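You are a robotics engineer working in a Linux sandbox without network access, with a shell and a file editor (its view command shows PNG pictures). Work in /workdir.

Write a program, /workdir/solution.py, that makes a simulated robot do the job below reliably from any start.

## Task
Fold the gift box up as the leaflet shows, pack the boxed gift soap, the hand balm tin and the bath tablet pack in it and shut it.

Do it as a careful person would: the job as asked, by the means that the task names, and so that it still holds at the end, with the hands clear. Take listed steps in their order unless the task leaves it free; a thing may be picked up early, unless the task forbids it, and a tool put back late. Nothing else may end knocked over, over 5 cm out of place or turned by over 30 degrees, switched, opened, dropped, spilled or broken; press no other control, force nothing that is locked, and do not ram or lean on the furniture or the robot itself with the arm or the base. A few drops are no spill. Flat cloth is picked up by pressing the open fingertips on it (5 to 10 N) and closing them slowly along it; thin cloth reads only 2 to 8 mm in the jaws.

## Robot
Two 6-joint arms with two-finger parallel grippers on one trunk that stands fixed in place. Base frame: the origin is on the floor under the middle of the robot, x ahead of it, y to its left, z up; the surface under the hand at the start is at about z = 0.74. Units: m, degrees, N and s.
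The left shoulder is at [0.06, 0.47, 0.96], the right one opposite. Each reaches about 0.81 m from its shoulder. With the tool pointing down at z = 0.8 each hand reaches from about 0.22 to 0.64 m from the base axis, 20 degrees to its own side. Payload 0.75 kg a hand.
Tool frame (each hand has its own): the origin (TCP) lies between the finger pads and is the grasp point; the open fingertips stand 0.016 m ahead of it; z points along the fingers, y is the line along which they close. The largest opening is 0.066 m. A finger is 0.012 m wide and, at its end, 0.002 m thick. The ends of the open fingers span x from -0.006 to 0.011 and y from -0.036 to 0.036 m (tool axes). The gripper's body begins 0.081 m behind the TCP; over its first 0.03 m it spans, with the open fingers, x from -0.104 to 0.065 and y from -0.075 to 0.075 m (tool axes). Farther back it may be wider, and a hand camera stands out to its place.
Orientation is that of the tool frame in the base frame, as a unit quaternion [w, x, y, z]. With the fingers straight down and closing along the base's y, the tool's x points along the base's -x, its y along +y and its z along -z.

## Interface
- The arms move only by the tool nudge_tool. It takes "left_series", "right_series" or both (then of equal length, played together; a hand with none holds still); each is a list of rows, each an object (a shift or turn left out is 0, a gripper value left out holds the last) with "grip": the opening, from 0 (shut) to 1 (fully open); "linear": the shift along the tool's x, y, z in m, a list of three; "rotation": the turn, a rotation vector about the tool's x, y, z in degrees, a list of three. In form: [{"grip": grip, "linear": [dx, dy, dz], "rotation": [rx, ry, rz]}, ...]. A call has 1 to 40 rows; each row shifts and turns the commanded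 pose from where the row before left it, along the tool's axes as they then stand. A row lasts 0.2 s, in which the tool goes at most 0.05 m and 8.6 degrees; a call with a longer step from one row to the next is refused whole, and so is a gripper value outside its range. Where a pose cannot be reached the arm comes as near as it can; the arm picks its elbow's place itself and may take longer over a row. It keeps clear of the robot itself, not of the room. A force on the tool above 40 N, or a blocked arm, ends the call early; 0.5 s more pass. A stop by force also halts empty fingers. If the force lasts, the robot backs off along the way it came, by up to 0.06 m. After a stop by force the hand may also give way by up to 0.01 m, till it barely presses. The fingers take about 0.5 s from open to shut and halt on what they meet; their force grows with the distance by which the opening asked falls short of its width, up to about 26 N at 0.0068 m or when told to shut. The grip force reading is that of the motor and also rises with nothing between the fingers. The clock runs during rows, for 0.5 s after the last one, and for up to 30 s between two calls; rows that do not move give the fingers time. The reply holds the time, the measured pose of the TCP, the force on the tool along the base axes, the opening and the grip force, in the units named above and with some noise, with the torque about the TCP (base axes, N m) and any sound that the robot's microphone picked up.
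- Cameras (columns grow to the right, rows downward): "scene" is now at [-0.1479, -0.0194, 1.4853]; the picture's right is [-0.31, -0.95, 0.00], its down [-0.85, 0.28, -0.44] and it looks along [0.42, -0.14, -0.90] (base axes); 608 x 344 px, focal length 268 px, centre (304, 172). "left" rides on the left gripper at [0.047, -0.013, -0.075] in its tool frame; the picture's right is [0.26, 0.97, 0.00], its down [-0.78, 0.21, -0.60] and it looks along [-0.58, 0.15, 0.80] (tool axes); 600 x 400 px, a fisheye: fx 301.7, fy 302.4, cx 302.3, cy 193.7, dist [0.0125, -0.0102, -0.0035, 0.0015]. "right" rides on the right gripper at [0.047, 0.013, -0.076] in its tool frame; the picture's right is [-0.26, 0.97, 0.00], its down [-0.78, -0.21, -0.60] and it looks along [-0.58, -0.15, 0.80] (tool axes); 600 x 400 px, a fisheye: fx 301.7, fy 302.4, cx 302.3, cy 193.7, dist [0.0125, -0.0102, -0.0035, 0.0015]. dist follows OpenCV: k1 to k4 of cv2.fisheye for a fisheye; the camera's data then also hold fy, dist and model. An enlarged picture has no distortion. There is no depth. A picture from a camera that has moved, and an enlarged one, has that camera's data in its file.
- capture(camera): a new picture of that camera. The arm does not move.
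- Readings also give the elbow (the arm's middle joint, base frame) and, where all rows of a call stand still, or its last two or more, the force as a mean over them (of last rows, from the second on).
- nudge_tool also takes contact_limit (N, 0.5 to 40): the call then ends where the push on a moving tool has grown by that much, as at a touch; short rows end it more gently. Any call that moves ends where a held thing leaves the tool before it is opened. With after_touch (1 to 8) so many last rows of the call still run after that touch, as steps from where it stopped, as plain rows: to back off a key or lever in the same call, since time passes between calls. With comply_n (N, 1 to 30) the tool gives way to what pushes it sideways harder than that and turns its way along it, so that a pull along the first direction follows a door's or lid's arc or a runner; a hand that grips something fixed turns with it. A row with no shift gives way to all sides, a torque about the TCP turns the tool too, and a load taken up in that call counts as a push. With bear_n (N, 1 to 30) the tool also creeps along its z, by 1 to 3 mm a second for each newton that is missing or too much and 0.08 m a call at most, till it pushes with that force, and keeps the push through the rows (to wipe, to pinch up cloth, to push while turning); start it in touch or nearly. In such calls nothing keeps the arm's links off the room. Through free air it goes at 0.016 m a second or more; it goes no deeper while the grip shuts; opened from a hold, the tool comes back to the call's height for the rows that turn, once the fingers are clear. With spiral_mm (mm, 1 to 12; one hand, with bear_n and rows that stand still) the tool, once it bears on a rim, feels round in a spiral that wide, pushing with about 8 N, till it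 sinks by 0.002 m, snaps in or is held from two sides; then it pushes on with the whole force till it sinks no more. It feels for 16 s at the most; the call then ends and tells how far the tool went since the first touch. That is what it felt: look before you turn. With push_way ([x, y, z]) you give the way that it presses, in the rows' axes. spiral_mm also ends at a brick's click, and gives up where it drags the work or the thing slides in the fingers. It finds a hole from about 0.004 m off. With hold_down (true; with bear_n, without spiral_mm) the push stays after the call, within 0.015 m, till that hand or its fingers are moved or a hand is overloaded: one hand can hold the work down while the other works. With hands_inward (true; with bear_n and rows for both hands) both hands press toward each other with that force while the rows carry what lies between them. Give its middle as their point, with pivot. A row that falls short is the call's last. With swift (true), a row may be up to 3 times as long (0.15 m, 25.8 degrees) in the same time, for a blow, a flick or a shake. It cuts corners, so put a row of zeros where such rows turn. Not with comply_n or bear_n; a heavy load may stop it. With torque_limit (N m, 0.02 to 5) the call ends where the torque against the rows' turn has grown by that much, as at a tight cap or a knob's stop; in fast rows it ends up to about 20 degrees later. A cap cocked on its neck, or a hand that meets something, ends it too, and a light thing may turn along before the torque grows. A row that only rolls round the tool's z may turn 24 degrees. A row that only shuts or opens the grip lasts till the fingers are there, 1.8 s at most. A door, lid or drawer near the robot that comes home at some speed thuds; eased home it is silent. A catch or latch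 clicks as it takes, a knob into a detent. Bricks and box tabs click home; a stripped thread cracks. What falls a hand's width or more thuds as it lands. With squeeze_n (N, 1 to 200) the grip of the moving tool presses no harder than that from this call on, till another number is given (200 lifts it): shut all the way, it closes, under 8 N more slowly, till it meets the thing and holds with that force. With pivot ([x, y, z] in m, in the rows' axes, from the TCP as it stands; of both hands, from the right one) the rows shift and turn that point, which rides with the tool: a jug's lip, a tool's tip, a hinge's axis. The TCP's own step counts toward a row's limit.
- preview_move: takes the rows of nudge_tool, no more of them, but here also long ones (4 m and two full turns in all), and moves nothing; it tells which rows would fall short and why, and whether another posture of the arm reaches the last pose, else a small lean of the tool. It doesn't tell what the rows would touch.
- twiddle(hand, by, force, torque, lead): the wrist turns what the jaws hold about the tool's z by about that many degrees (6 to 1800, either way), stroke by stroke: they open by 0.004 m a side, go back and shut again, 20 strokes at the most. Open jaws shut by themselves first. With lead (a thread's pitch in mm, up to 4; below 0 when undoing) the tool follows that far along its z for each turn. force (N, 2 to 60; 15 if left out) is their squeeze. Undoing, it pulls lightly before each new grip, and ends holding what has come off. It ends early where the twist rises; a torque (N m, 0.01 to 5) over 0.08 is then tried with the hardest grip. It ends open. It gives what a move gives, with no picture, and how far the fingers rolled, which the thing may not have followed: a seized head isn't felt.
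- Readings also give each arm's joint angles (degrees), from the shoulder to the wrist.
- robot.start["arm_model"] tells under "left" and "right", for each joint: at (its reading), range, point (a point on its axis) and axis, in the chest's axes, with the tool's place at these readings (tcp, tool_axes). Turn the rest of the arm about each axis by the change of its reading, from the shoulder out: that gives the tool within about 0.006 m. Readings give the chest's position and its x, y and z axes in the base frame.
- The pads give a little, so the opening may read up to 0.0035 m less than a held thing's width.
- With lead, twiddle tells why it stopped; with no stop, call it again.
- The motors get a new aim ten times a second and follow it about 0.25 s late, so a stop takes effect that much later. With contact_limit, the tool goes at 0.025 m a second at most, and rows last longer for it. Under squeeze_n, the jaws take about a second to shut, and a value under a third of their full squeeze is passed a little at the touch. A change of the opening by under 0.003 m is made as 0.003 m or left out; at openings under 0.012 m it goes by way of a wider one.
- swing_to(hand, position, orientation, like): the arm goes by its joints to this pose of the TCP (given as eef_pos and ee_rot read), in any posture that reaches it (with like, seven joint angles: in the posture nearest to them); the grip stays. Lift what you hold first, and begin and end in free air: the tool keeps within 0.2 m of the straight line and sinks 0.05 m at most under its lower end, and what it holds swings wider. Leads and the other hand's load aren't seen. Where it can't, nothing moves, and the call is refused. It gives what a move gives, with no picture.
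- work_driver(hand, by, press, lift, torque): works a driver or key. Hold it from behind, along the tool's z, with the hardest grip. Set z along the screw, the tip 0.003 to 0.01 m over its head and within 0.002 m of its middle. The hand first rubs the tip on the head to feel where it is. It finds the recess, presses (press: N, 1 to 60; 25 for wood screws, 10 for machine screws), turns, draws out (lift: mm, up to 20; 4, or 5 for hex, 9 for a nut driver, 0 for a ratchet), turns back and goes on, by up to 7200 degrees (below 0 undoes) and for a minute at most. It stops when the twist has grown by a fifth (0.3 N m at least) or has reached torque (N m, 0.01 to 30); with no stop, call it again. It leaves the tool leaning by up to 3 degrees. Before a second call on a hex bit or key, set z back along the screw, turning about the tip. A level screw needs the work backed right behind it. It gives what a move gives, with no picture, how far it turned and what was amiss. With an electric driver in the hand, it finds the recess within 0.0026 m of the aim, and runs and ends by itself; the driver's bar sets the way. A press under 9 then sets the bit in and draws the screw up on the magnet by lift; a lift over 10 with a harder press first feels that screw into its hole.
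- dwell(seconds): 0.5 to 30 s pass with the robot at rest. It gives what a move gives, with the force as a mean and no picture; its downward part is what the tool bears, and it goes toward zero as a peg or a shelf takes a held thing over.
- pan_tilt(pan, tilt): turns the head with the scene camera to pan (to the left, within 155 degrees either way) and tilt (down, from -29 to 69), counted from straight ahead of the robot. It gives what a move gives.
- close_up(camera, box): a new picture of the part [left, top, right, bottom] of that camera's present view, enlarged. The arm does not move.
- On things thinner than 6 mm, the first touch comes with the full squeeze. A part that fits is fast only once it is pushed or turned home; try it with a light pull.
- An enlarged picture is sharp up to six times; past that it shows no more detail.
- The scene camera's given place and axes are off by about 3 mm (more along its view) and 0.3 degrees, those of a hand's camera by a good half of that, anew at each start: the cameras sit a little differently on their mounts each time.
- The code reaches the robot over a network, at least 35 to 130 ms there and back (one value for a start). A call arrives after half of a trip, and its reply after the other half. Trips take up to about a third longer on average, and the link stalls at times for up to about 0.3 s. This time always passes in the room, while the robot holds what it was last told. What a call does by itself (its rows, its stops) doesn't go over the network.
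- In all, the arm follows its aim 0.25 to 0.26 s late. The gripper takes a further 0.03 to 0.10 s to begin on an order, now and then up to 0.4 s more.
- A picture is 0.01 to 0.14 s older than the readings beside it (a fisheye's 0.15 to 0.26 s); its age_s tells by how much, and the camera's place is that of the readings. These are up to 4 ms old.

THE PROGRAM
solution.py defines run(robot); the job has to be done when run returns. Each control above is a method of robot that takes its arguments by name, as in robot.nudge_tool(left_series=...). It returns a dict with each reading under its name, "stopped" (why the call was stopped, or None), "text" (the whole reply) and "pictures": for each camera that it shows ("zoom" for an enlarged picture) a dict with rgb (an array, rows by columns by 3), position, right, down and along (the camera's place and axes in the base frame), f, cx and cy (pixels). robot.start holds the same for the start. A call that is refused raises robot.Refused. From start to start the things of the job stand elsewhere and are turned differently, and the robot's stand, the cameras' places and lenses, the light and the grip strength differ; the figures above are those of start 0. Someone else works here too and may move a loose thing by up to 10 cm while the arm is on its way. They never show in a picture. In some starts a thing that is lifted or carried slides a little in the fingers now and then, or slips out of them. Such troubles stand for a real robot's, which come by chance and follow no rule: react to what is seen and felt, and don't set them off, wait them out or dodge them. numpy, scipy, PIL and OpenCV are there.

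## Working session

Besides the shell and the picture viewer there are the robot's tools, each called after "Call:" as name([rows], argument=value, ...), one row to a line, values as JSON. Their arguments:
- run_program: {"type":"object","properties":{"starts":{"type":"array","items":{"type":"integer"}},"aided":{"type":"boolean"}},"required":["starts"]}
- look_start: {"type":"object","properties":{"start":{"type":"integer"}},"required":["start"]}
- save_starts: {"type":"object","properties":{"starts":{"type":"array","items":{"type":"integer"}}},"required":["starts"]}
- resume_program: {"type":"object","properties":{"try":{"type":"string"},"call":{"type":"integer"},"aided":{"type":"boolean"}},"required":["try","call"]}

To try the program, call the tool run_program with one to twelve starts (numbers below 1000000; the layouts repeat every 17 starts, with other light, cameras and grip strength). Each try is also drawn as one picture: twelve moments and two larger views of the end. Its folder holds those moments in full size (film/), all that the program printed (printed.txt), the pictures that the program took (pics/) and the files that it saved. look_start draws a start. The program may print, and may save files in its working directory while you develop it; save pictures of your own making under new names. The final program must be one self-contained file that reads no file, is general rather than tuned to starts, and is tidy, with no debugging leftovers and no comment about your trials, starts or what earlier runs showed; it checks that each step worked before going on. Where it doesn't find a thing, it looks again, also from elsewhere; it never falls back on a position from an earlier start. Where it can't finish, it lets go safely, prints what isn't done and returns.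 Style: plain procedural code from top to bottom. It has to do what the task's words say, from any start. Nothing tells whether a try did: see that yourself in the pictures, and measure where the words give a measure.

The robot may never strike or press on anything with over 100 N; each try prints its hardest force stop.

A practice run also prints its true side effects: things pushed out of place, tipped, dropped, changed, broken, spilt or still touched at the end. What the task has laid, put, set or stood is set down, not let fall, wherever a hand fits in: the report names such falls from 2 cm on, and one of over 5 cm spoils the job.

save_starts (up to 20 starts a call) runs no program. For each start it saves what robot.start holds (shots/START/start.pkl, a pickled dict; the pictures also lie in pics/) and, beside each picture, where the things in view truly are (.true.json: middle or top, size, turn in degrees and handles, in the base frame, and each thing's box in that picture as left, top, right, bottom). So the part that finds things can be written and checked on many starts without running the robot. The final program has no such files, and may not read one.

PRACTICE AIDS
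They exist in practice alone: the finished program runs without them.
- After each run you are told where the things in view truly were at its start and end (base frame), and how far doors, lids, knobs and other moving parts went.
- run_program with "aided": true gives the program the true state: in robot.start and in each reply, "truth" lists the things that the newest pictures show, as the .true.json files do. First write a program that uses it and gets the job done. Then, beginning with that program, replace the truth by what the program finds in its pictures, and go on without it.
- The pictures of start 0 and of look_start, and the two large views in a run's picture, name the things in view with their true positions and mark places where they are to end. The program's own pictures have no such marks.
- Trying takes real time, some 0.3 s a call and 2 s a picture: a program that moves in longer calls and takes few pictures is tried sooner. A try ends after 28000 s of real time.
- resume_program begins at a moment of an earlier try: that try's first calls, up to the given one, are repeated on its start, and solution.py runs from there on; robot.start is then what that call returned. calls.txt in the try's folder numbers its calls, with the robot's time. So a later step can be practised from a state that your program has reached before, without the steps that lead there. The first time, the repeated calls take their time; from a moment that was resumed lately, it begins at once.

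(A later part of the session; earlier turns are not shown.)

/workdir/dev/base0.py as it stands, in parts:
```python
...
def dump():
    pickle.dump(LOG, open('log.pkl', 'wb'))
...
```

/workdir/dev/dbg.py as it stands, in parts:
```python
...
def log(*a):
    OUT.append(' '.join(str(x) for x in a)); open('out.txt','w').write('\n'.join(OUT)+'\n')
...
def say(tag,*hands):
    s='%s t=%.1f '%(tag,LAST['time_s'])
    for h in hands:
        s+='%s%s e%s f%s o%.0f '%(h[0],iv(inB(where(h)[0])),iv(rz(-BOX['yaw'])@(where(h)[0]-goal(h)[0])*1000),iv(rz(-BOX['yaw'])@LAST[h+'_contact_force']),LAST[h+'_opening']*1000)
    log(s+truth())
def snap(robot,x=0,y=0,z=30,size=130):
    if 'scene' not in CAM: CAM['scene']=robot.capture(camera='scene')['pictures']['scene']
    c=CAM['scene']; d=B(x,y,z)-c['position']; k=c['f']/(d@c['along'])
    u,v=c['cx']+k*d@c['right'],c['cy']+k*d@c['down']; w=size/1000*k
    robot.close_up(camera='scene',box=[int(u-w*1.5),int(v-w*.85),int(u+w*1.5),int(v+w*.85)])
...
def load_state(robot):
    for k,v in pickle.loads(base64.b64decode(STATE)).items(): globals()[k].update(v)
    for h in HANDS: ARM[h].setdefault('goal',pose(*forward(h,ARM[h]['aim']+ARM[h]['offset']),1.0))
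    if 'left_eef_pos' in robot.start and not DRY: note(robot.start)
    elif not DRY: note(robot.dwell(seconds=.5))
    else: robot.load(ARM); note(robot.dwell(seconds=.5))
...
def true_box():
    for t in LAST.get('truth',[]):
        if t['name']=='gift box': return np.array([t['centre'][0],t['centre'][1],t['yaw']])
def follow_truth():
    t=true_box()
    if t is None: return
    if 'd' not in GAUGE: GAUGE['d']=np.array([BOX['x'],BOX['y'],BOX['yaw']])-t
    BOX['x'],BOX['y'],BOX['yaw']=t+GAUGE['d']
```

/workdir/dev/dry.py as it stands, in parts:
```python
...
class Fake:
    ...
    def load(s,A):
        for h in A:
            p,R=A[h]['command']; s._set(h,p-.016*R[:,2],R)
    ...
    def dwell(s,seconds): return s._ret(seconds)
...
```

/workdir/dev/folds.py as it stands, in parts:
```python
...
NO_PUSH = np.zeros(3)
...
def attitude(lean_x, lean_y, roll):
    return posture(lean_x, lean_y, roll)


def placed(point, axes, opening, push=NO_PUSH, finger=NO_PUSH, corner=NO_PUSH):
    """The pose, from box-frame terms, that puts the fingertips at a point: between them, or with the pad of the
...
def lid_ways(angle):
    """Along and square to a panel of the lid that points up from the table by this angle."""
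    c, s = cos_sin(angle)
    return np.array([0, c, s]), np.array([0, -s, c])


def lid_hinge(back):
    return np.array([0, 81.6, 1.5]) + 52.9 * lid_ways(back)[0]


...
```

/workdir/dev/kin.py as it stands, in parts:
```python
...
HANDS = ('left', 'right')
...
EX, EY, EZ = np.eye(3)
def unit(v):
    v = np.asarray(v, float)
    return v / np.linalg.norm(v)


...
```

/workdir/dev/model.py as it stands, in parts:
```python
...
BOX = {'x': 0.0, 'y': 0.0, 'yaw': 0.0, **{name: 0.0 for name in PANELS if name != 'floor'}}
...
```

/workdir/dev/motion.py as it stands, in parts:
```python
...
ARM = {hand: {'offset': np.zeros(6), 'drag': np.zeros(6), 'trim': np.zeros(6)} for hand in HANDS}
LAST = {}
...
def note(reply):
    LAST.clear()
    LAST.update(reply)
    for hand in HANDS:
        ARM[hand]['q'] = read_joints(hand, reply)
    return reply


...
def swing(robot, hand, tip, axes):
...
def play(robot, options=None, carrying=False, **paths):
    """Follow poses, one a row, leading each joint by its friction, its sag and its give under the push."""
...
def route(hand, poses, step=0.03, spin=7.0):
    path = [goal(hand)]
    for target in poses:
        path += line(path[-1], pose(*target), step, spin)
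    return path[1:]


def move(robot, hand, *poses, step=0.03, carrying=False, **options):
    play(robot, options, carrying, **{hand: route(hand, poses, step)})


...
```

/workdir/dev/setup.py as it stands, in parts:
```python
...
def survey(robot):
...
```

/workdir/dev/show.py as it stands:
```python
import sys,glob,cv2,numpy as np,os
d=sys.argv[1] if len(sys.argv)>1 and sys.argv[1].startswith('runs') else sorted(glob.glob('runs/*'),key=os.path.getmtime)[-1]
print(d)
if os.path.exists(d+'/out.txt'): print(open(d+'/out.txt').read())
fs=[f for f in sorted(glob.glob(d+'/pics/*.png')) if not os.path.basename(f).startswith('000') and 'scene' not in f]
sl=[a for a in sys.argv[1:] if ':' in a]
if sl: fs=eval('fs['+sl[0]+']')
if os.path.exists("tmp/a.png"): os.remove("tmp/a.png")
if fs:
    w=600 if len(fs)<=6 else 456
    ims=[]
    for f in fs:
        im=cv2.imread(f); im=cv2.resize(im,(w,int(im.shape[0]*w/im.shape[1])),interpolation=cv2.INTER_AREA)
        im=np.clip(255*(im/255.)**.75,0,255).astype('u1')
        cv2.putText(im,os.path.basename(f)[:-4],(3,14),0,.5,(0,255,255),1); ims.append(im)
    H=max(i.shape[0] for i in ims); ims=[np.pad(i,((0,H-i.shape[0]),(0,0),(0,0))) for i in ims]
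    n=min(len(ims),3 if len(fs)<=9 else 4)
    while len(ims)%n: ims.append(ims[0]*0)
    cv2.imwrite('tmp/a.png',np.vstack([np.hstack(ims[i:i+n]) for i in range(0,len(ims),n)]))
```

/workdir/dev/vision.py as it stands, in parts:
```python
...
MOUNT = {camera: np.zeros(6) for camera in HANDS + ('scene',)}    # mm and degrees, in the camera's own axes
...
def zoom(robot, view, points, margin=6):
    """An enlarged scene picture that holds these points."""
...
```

Call:
resume_program(try="050_start9", call=217, aided=true)

```text
start 9: the program ran to its end; ended at 493 s after 27 calls; force stops 0; side effects: gift flap is still touched; picture: runs/053_start9/film.png
truly, at the start (base frame, m): gift box middle [0.376, 0.08, 0.741], turned 3.0 degrees; boxed gift soap middle [0.308, -0.243, 0.751], turned 0.0 degrees; gift box inside top [0.376, 0.082, 0.743], turned 3.0 degrees; hand balm tin middle [0.596, -0.162, 0.75], turned -147.0 degrees; bath tablet pack middle [0.437, -0.194, 0.75], turned 147.0 degrees; gift box inner wall middle [0.386, -0.087, 0.741], turned to -0.0 degrees (shut 90.0, open 0.0); gift box left side middle [0.263, 0.073, 0.741], turned to -0.0 degrees (shut 90.0, open 0.0); gift box left front ear middle [0.27, -0.034, 0.741], turned to -0.0 degrees (shut 90.0, open 0.0); gift box wall top middle [0.384, -0.058, 0.741], turned to -0.0 degrees (shut 90.0, open 0.0); gift box left back ear middle [0.257, 0.181, 0.741], turned to 0.0 degrees (shut 90.0, open 0.0); gift box front wall middle [0.383, -0.028, 0.741], turned to -0.0 degrees (shut 90.0, open 0.0); gift box back wall middle [0.37, 0.188, 0.741], turned to -0.0 degrees (shut 90.0, open 0.0); gift box right front ear middle [0.495, -0.021, 0.741], turned to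 -0.0 degrees (shut 90.0, open 0.0); gift box right side middle [0.489, 0.087, 0.741], turned to -0.0 degrees (shut 90.0, open 0.0); gift box left lid wing middle [0.262, 0.288, 0.741], turned to 0.0 degrees (shut 90.0, open 0.0); gift box right back ear middle [0.483, 0.194, 0.741], turned to 0.0 degrees (shut 90.0, open 0.0)
truly, at the end (base frame, m): gift box middle [0.369, -0.012, 0.742], turned -2.0 degrees; boxed gift soap middle [0.308, -0.243, 0.751], turned 0.0 degrees; hand balm tin middle [0.596, -0.162, 0.75], turned -147.0 degrees; bath tablet pack middle [0.437, -0.194, 0.75], turned 147.0 degrees; gift box lid flap middle [0.365, -0.101, 0.811], turned to 25.9 degrees (shut 90.0, open 0.0); gift box wall top middle [0.366, -0.09, 0.794], turned to 94.3 degrees (shut 90.0, open 0.0); gift box front wall middle [0.366, -0.093, 0.768], turned to 89.5 degrees (shut 90.0, open 0.0); gift box inner wall middle [0.366, -0.086, 0.768], turned to 84.9 degrees (shut 90.0, open 0.0); gift box lid middle [0.369, -0.005, 0.806], turned to 82.4 degrees (shut 90.0, open 0.0); gift box right lid wing middle [0.449, -0.014, 0.787], turned to 95.4 degrees (shut 90.0, open 0.0); gift box left lid wing middle [0.289, -0.008, 0.787], turned to 95.7 degrees (shut 90.0, open 0.0); gift box right side middle [0.455, -0.015, 0.768], turned to 89.7 degrees (shut 90.0, open 0.0); gift box left side middle [0.283, -0.008, 0.768], turned to 90.9 degrees (shut 90.0, open 0.0); gift box back wall middle [0.372, 0.071, 0.768], turned to 88.8 degrees (shut 90.0, open 0.0); gift box left back ear middle [0.315, 0.069, 0.768], turned to 89.6 degrees (shut 90.0, open 0.0); gift box right back ear middle [0.429, 0.065, 0.768], turned to 89.5 degrees (shut 90.0, open 0.0)
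truly, parts that move: gift box inner wall turns from 90 (shut) to 0 (open) degrees: -0 at the start, -0 to 85 on the way, 84.9 at the end; gift box left side turns from 90 (shut) to 0 (open) degrees: -0 at the start, -0 to 91 on the way, 90.9 at the end; gift box left front ear turns from 90 (shut) to 0 (open) degrees: -0 at the start, -0 to -0 on the way, -0 at the end; gift box wall top turns from 90 (shut) to 0 (open) degrees: -0 at the start, -0 to 94.3 on the way, 94.3 at the end; gift box left back ear turns from 90 (shut) to 0 (open) degrees: 0 at the start, 0 to 90 on the way, 89.6 at the end; gift box front wall turns from 90 (shut) to 0 (open) degrees: -0 at the start, -0 to 90.1 on the way, 89.5 at the end; gift box back wall turns from 90 (shut) to 0 (open) degrees: -0 at the start, -0 to 90.5 on the way, 88.8 at the end; gift box right front ear turns from 90 (shut) to 0 (open) degrees: -0 at the start, -0 to -0 on the way, -0 at the end
```

```bash
cd /workdir && python3 dev/show.py
```

```text
runs/053_start9
pushed t=442.5 l(4,235,98) e(0,3,-1) f(-4,3,4) o40 box=394,43,1 y0 t0 P=76 D=-4 B=30
crimped t=444.6 l(8,224,73) e(3,5,-1) f(-6,4,5) o37 r(-1,-16,3) e(1,-1,1) f(-5,-5,26) o66 box=395,42,1 y0 t0 P=105 rb=85 B=25
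crimped t=451.2 l(8,223,74) e(4,5,0) f(-6,4,5) o37 r(-1,-16,3) e(1,-2,1) f(-4,-5,25) o66 
flap free t=453.0 l(6,281,136) e(2,1,0) f(0,0,-4) o63 P=77 B=28 D=-1
drag force 6.0
drag t=456.2 r(-1,-16,4) e(-2,-4,1) f(3,3,15) o66 box=370,29,1 y-2 t0 B=26
steady t=461.2 r(0,-77,56) e(0,2,2) f(-3,-3,13) o50 
behind t=465.0 l(-1,254,70) e(-1,0,1) f(1,1,2) o50 
push 60 t=466.6 l(1,172,163) e(1,-4,3) f(0,1,-4) o50 r(0,-77,56) e(0,3,2) f(-3,-3,12) o50 box=370,29,2 y-2 t0 D=3 B=60 rb=88 lb=88
push 90 t=468.3 l(-2,84,187) e(-2,-2,2) f(-6,5,-1) o50 r(0,-78,54) e(0,2,-1) f(-2,-2,11) o50 box=370,25,3 y-2 t1 D=7 B=83 rb=89
push 110 t=469.9 l(1,40,180) e(1,0,1) f(-6,7,0) o50 r(0,-78,54) e(0,2,-1) f(-3,-3,12) o50 box=370,25,4 y-2 t2 D=16 B=90 lb=90
push 125 t=471.5 l(1,10,164) e(1,1,1) f(-6,10,-1) o50 r(0,-78,54) e(0,2,-1) f(-3,-3,11) o50 D=31
push 140 t=473.1 l(1,-17,140) e(1,-1,0) f(-6,9,0) o50 r(0,-78,54) e(0,2,-1) f(-3,-1,10) o50 box=370,24,3 y-2 t1 D=48
off t=474.7 r(0,-138,72) e(0,0,0) f(5,5,-5) o50 box=369,13,1 y-2 t0 D=45
push 157 t=475.9 l(-1,-38,106) e(-1,-1,-1) f(-6,9,1) o50 box=368,-1,1 y-2 t0 D=64
168 t=477.7 l(0,-55,85) e(0,1,-1) f(-7,11,2) o50 box=368,-10,1 y-2 t0 D=75
down t=479.5 l(-1,-59,62) e(-1,1,4) f(-4,5,9) o50 box=368,-11,1 y-2 t0 P=26 D=87
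pressed t=480.5 l(0,-60,59) e(0,0,3) f(-3,4,13) o50 box=369,-11,1 y-2 t0 P=-3 D=89
held t=484.1 l(0,-60,59) e(0,0,3) f(-1,3,13) o50 box=369,-12,1 y-2 t0
free t=487.7 l(0,-9,153) e(0,0,-3) f(8,-10,-1) o50 box=369,-12,2 y-2 t0 P=26 D=82 B=89
later t=493.2 l(0,-9,153) e(0,0,-3) f(8,-9,-1) o50 
end t=493.2 
```

View /workdir/runs/053_start9/film.png

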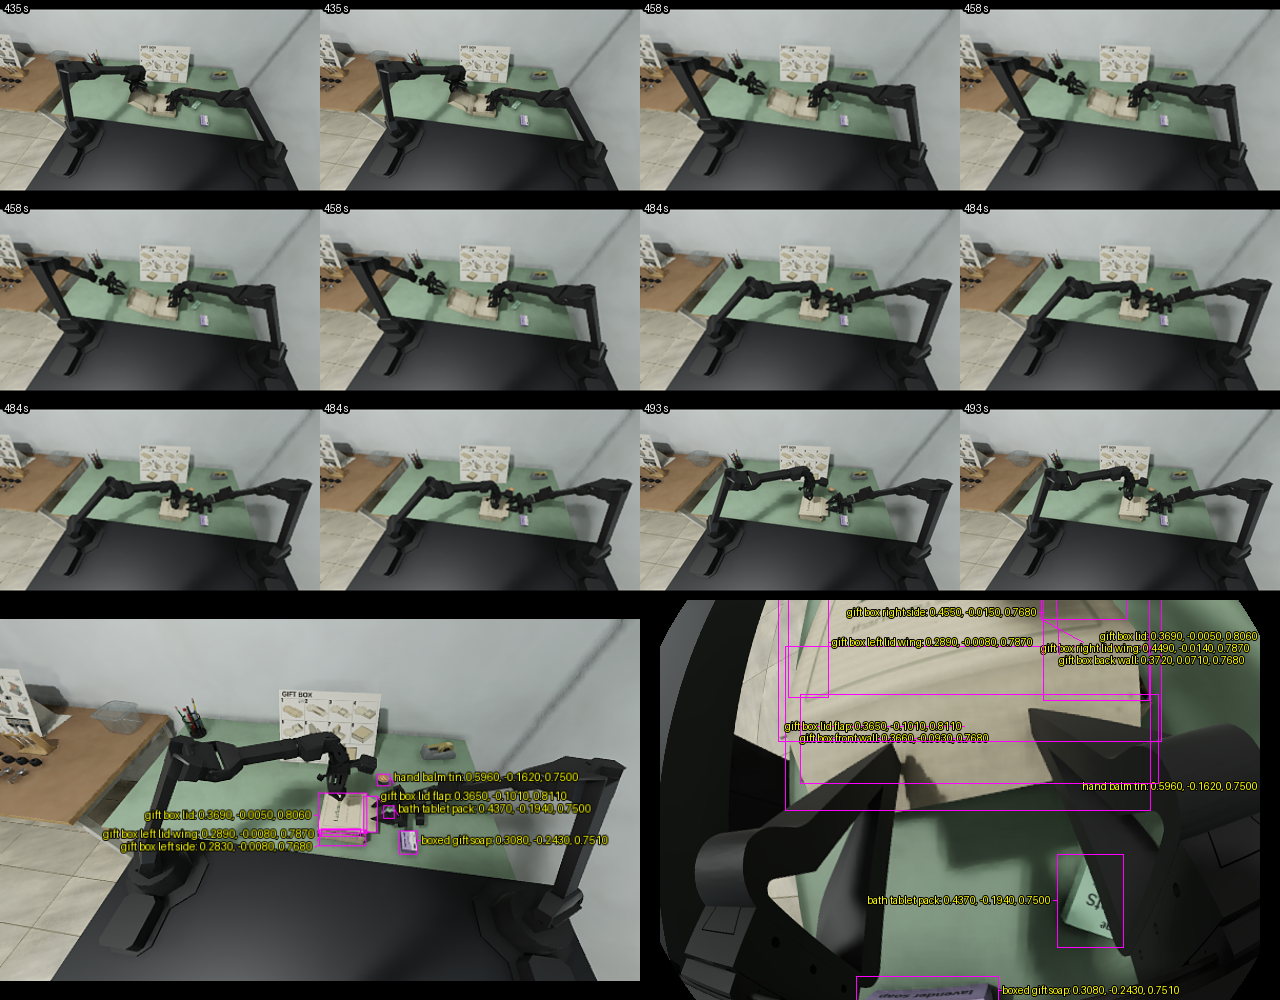

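View /workdir/tmp/a.png

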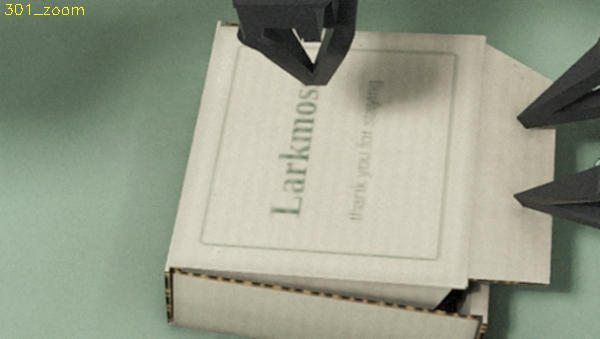

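```bash
cd /workdir && cat > dev/e15.py <<'E'
def behind(a, gap=0.0, force=0.0, s=132):
    back=min(a,89); along,inward=lid_ways(a)
    lean=np.interp(a,[26,90,135,180],[70,18,12,14])
    return placed(lid_hinge(back)+s*along-(1.5+gap)*inward, attitude(0,lean,-90), 50, force*inward, corner=inward+0.01*EY)
def front(y,z,push=NO_PUSH,lean=50):
    return placed(np.array([0,y,z]),attitude(0,-lean,-90),50,push)
def notch(lid, flap, force=0.0, back=0.0, a=18, r=30):
    along,inward=lid_ways(lid); radial,normal=lid_ways(lid+flap)
    corner=lid_hinge(88)+153.5*along
    upper,lower=corner-a*along-1.5*inward,corner+r*radial-1.5*normal
    y=unit(upper-lower); z=np.cross(-EX,y)
    return placed((upper+lower)/2-back*z,np.c_[-EX,y,z],np.linalg.norm(upper-lower)-1,force*normal+.5*inward*(back==0))
def block(gap,z=42,force=0.0):
    return placed(np.array([0,84.5+gap,z]),attitude(0,14,-90),50,-force*EY,corner=-EY)
def top(y,z,lean,force=0.0,opening=46):
    return placed(np.array([0,y,z]),attitude(0,-lean,0),opening,-force*EZ,finger=EY)

def run(robot):
    load_state(robot); follow_truth()
    move(robot,'left',behind(152,0,1),behind(152,0,1,80)); say('slid','left'); follow_truth()
    move(robot,'right',front(-150,110))
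    swing(robot,'right',*notch(152,77,0,50)[:2])
    move(robot,'right',notch(152,77,0,50),notch(152,77,0,10),notch(153,77),step=.01); say('notch','right')
    move(robot,'left',behind(152,15,0,80),block(15,115),block(15),block(0)); say('block','left','right')
    snap(robot,0,0,60,130)
    play(robot,right=route('right',[notch(156,90,1.5),notch(158,105,2.5),notch(159,113,3)],.004),left=route('left',[block(0,42,1),block(0,42,2),block(0,42,2.5)])); say('pushed','left','right')
    snap(robot,0,-50,60,70)
    move(robot,'right',notch(163,110,3),notch(167,106,2.5),step=.004); say('entered','left','right')
    play(robot,right=route('right',[top(-50,85,25,1)],.006),left=route('left',[block(0,42,0)])); say('turned','left','right')
    move(robot,'right',top(-52,75,8,1.5),top(-55,57,5,3),step=.005); say('down','left','right')
    move(robot,'right',top(-55,56,5,10),step=.005); say('pressed','left','right')
    note(robot.dwell(seconds=3))
    move(robot,'left',block(15),block(15,110)); say('left off')
    move(robot,'right',top(-55,57,5,0),top(-55,110,5,0),step=.01); say('free','right')
    note(robot.dwell(seconds=10)); say('later')
    move(robot,'right',top(-155,130,5,0))
    snap(robot,0,0,40,110); say('end')
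E
./mk e15 051 531.9
```

```text
resume 051_start9 call ['282'] 531.9
  NEAR before notch {'hands': '-14(-13,-75,221)'}
  NEAR before block {'hands': '-12(26,-65,243)'}
  NEAR before down {'hands': '-2(26,-13,170)'}
  NEAR before pressed {'hands': '-2(26,-13,169)'}
dry ok: calls 19 pictures 3 time 35
```

```bash
cd /workdir && python3 - <<'P'
s=open('dev/e15.py').read()
s=s.replace("def behind(a, gap=0.0, force=0.0, s=132):","def behind(a, gap=0.0, force=0.0, s=132, more=0):").replace("attitude(0,lean,-90), 50, force*inward","attitude(0,lean+more,-90), 50, force*inward")
s=s.replace("behind(152,0,1,80))","behind(152,0,1,80,22))").replace("behind(152,15,0,80)","behind(152,15,0,80,22)").replace("attitude(0,14,-90),50,-force*EY","attitude(0,30,-90),50,-force*EY")
open('dev/e15.py','w').write(s)
P
./mk e15 051 531.9
```

```text
resume 051_start9 call ['282'] 531.9
  NEAR before notch {'hands': '-12(26,-30,253)'}
  NEAR before block {'hands': '-1(26,-34,256)'}
dry ok: calls 19 pictures 3 time 36
```

```bash
cd /workdir && sed -i 's/80,22)/75,40)/g' dev/e15.py && ./mk e15 051 531.9
```

```text
resume 051_start9 call ['282'] 531.9
dry ok: calls 19 pictures 3 time 36
```

Call:
resume_program(try="051_start9", call=282, aided=true)

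```text
start 9: the program ran to its end; ended at 570 s after 18 calls; force stops 0; side effects: none; picture: runs/054_start9/film.png
truly, at the start (base frame, m): gift box middle [0.376, 0.08, 0.741], turned 3.0 degrees; boxed gift soap middle [0.308, -0.243, 0.751], turned 0.0 degrees; gift box inside top [0.376, 0.082, 0.743], turned 3.0 degrees; hand balm tin middle [0.596, -0.162, 0.75], turned -147.0 degrees; bath tablet pack middle [0.437, -0.194, 0.75], turned 147.0 degrees; gift box inner wall middle [0.386, -0.087, 0.741], turned to -0.0 degrees (shut 90.0, open 0.0); gift box left side middle [0.263, 0.073, 0.741], turned to -0.0 degrees (shut 90.0, open 0.0); gift box left front ear middle [0.27, -0.034, 0.741], turned to -0.0 degrees (shut 90.0, open 0.0); gift box wall top middle [0.384, -0.058, 0.741], turned to -0.0 degrees (shut 90.0, open 0.0); gift box left back ear middle [0.257, 0.181, 0.741], turned to 0.0 degrees (shut 90.0, open 0.0); gift box front wall middle [0.383, -0.028, 0.741], turned to -0.0 degrees (shut 90.0, open 0.0); gift box back wall middle [0.37, 0.188, 0.741], turned to -0.0 degrees (shut 90.0, open 0.0); gift box right front ear middle [0.495, -0.021, 0.741], turned to -0.0 degrees (shut 90.0, open 0.0); gift box right side middle [0.489, 0.087, 0.741], turned to -0.0 degrees (shut 90.0, open 0.0); gift box left lid wing middle [0.262, 0.288, 0.741], turned to 0.0 degrees (shut 90.0, open 0.0); gift box right back ear middle [0.483, 0.194, 0.741], turned to 0.0 degrees (shut 90.0, open 0.0)
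truly, at the end (base frame, m): gift box middle [0.361, -0.012, 0.741], turned -2.0 degrees; gift box inside top [0.361, -0.01, 0.743], turned -2.0 degrees; gift box back wall middle [0.363, 0.071, 0.768], turned to 87.6 degrees (shut 90.0, open 0.0); gift box lid middle [0.361, -0.005, 0.795], turned to 92.1 degrees (shut 90.0, open 0.0); gift box wall top middle [0.358, -0.09, 0.794], turned to 94.2 degrees (shut 90.0, open 0.0); gift box front wall middle [0.358, -0.094, 0.768], turned to 89.5 degrees (shut 90.0, open 0.0); gift box lid flap middle [0.359, -0.082, 0.773], turned to 87.6 degrees (shut 90.0, open 0.0); gift box inner wall middle [0.358, -0.087, 0.768], turned to 85.0 degrees (shut 90.0, open 0.0); gift box right lid wing middle [0.441, -0.011, 0.775], turned to 95.3 degrees (shut 90.0, open 0.0); gift box left lid wing middle [0.281, -0.006, 0.775], turned to 95.6 degrees (shut 90.0, open 0.0); gift box right side middle [0.447, -0.015, 0.768], turned to 89.7 degrees (shut 90.0, open 0.0); gift box left side middle [0.275, -0.009, 0.768], turned to 90.8 degrees (shut 90.0, open 0.0); leaflet middle [0.762, 0.098, 0.873], turned -86.0 degrees
truly, parts that move: gift box inner wall turns from 90 (shut) to 0 (open) degrees: -0 at the start, -0 to 85 on the way, 85 at the end; gift box left side turns from 90 (shut) to 0 (open) degrees: -0 at the start, -0 to 90.8 on the way, 90.8 at the end; gift box left front ear turns from 90 (shut) to 0 (open) degrees: -0 at the start, -0 to -0 on the way, -0 at the end; gift box wall top turns from 90 (shut) to 0 (open) degrees: -0 at the start, -0 to 94.2 on the way, 94.2 at the end; gift box left back ear turns from 90 (shut) to 0 (open) degrees: 0 at the start, 0 to 90 on the way, 89.5 at the end; gift box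 front wall turns from 90 (shut) to 0 (open) degrees: -0 at the start, -0 to 89.5 on the way, 89.5 at the end; gift box back wall turns from 90 (shut) to 0 (open) degrees: -0 at the start, -0 to 90.5 on the way, 87.6 at the end; gift box right front ear turns from 90 (shut) to 0 (open) degrees: -0 at the start, -0 to -0 on the way, -0 at the end
```

```bash
cd /workdir && python3 dev/show.py
```

```text
runs/054_start9
slid t=534.0 l(-1,9,100) e(-1,-2,1) f(0,-1,4) o50 D=61 lb=90
notch t=539.3 r(7,-56,111) e(2,-1,1) f(1,0,4) o39 P=79 D=62
block t=541.7 l(-1,86,42) e(-1,0,1) f(-4,7,2) o50 r(7,-56,111) e(2,-1,1) f(1,1,4) o39 
pushed t=543.8 l(1,85,41) e(1,-1,0) f(-3,7,2) o50 r(3,-50,93) e(-1,2,1) f(1,0,5) o30 P=123 D=67
entered t=545.7 l(0,84,41) e(0,-1,0) f(-3,6,1) o50 r(3,-54,75) e(-1,3,2) f(1,0,4) o31 P=121 D=74
turned t=547.3 l(0,83,42) e(0,-3,1) f(-3,2,2) o50 r(3,-68,76) e(-1,3,1) f(-4,-5,2) o45 box=361,-12,1 y-2 t0 P=98 D=76
down t=549.3 l(0,83,42) e(0,-3,1) f(-4,2,3) o50 r(3,-79,54) e(-1,-1,-1) f(-3,-6,3) o44 P=90 D=90
pressed t=550.3 l(0,83,42) e(0,-3,1) f(-4,2,2) o50 r(3,-81,48) e(-1,-2,-6) f(-4,-5,6) o45 P=88 D=92
left off t=555.3 
free t=557.5 r(5,-78,106) e(1,0,-2) f(1,-1,-4) o44 B=88
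later t=568.1 
end t=569.5 
```

View /workdir/tmp/a.png

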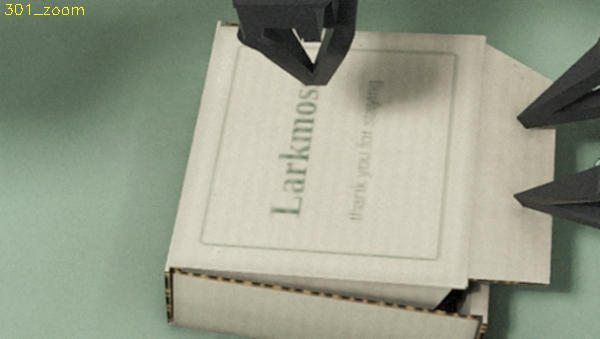

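```bash
cd /workdir && python3 - <<'P'
import json,glob,numpy as np
for s in range(17):
    t=json.load(open(glob.glob('shots/%d/pics/*scene.true.json'%s)[0]))
    if s==0: print(type(t), [ (x['name']) for x in (t if isinstance(t,list) else t['things'])])
    T=t if isinstance(t,list) else t['things']
    o=[]
    for x in T:
        n=x['name']
        if n.startswith('gift box ') : continue
        o.append('%s(%.0f,%.0f,%.0f)'%(n.split()[-1] if n!='gift box' else 'BOX',x['centre'][0]*1000,x['centre'][1]*1000,x['yaw']))
        if n=='leaflet' and s<2: print(x)
    print(s,' '.join(o))
P
```

```text
<class 'dict'> ['gift box', 'boxed gift soap', 'gift box inside', 'hand balm tin', 'bath tablet pack', 'gift box left side', 'gift box back wall', 'gift box left back ear', 'gift box front wall', 'gift box left front ear', 'gift box right side', 'gift box wall top', 'gift box right back ear', 'gift box inner wall', 'gift box right front ear', 'gift box lid']
0 BOX(376,85,24) soap(491,-199,-79) tin(280,-199,32) pack(378,-204,92)
1 BOX(466,253,-2) soap(305,32,-40) tin(484,-71,73) pack(529,-213,-110)
2 BOX(354,102,14) soap(263,-189,111) tin(387,-298,64) pack(572,-225,180)
3 BOX(389,151,-1) soap(328,-149,-31) tin(611,-178,78) pack(514,-96,101)
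4 BOX(427,158,24) soap(305,-138,32) tin(549,-92,-13) pack(427,-269,9)
5 BOX(288,135,2) soap(311,-141,177) tin(437,-65,-41) pack(535,-107,-155)
6 BOX(370,148,-17) soap(508,-176,136) tin(544,26,80) pack(398,-210,55)
7 BOX(336,160,-8) soap(311,-268,-115) tin(322,-125,97) pack(397,-135,84) leaflet(601,233,-89)
8 BOX(410,122,-14) soap(356,-182,-155) tin(338,-267,-72) pack(533,-154,-1)
9 BOX(376,80,3) soap(308,-243,0) tin(596,-162,-147) pack(437,-194,147)
10 BOX(414,246,1) soap(270,-99,109) tin(509,-38,-21) pack(425,-127,17)
11 BOX(440,174,11) soap(360,-38,-94) tin(536,-76,-75) pack(525,-152,-16)
12 BOX(415,59,35) soap(433,-231,111) tin(339,-325,-60) pack(343,-187,67)
13 BOX(322,106,9) soap(340,-240,61) tin(320,-147,-97) pack(520,-106,116)
14 BOX(271,220,-18) soap(319,-89,72) tin(544,-24,69) pack(462,86,164)
15 BOX(324,164,-12) soap(392,-99,127) tin(289,-209,-162) pack(388,-205,-159) dispenser(698,-370,-78)
16 BOX(327,101,7) soap(346,-198,136) tin(505,-88,-2) pack(560,-175,38)
```

```bash
cd /workdir && cat dev/e1.py; cat > dev/e1.py <<'E'
def slim(v): return {a:b for a,b in v.items() if a not in('light','green','warm')}
def run(robot):
    note(robot.start)
    scene,views,(counts,_)=survey(robot)
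    log(counts,[round(BOX[k],4) for k in ('x','y','yaw')],true_box())
    for h in HANDS: log(h,ARM[h]['offset'],MOUNT[h])
    log(MOUNT['scene'])
    z=zoom(robot,scene,[[.22,.12,.74],[.66,.12,.74],[.22,-.4,.74],[.66,-.4,.74]])
    pickle.dump(dict(scene=slim(scene),views=[slim(v) for v in views],items=slim(z),truth=LAST.get('truth'),ARM=ARM,BOX=BOX,MOUNT=MOUNT),open('survey.pkl','wb'))
    CAM['scene']=scene; follow_truth(); note(robot.dwell(seconds=.5))
E
./mk e1
```

```text
def run(robot):
    note(robot.start)
    scene,views,(n,r)=survey(robot)
    CAM['scene']=scene
    log(n,BOX['x'],BOX['y'],BOX['yaw'],[ARM[h]['offset'] for h in HANDS],MOUNT)
    save_state('cal')
```

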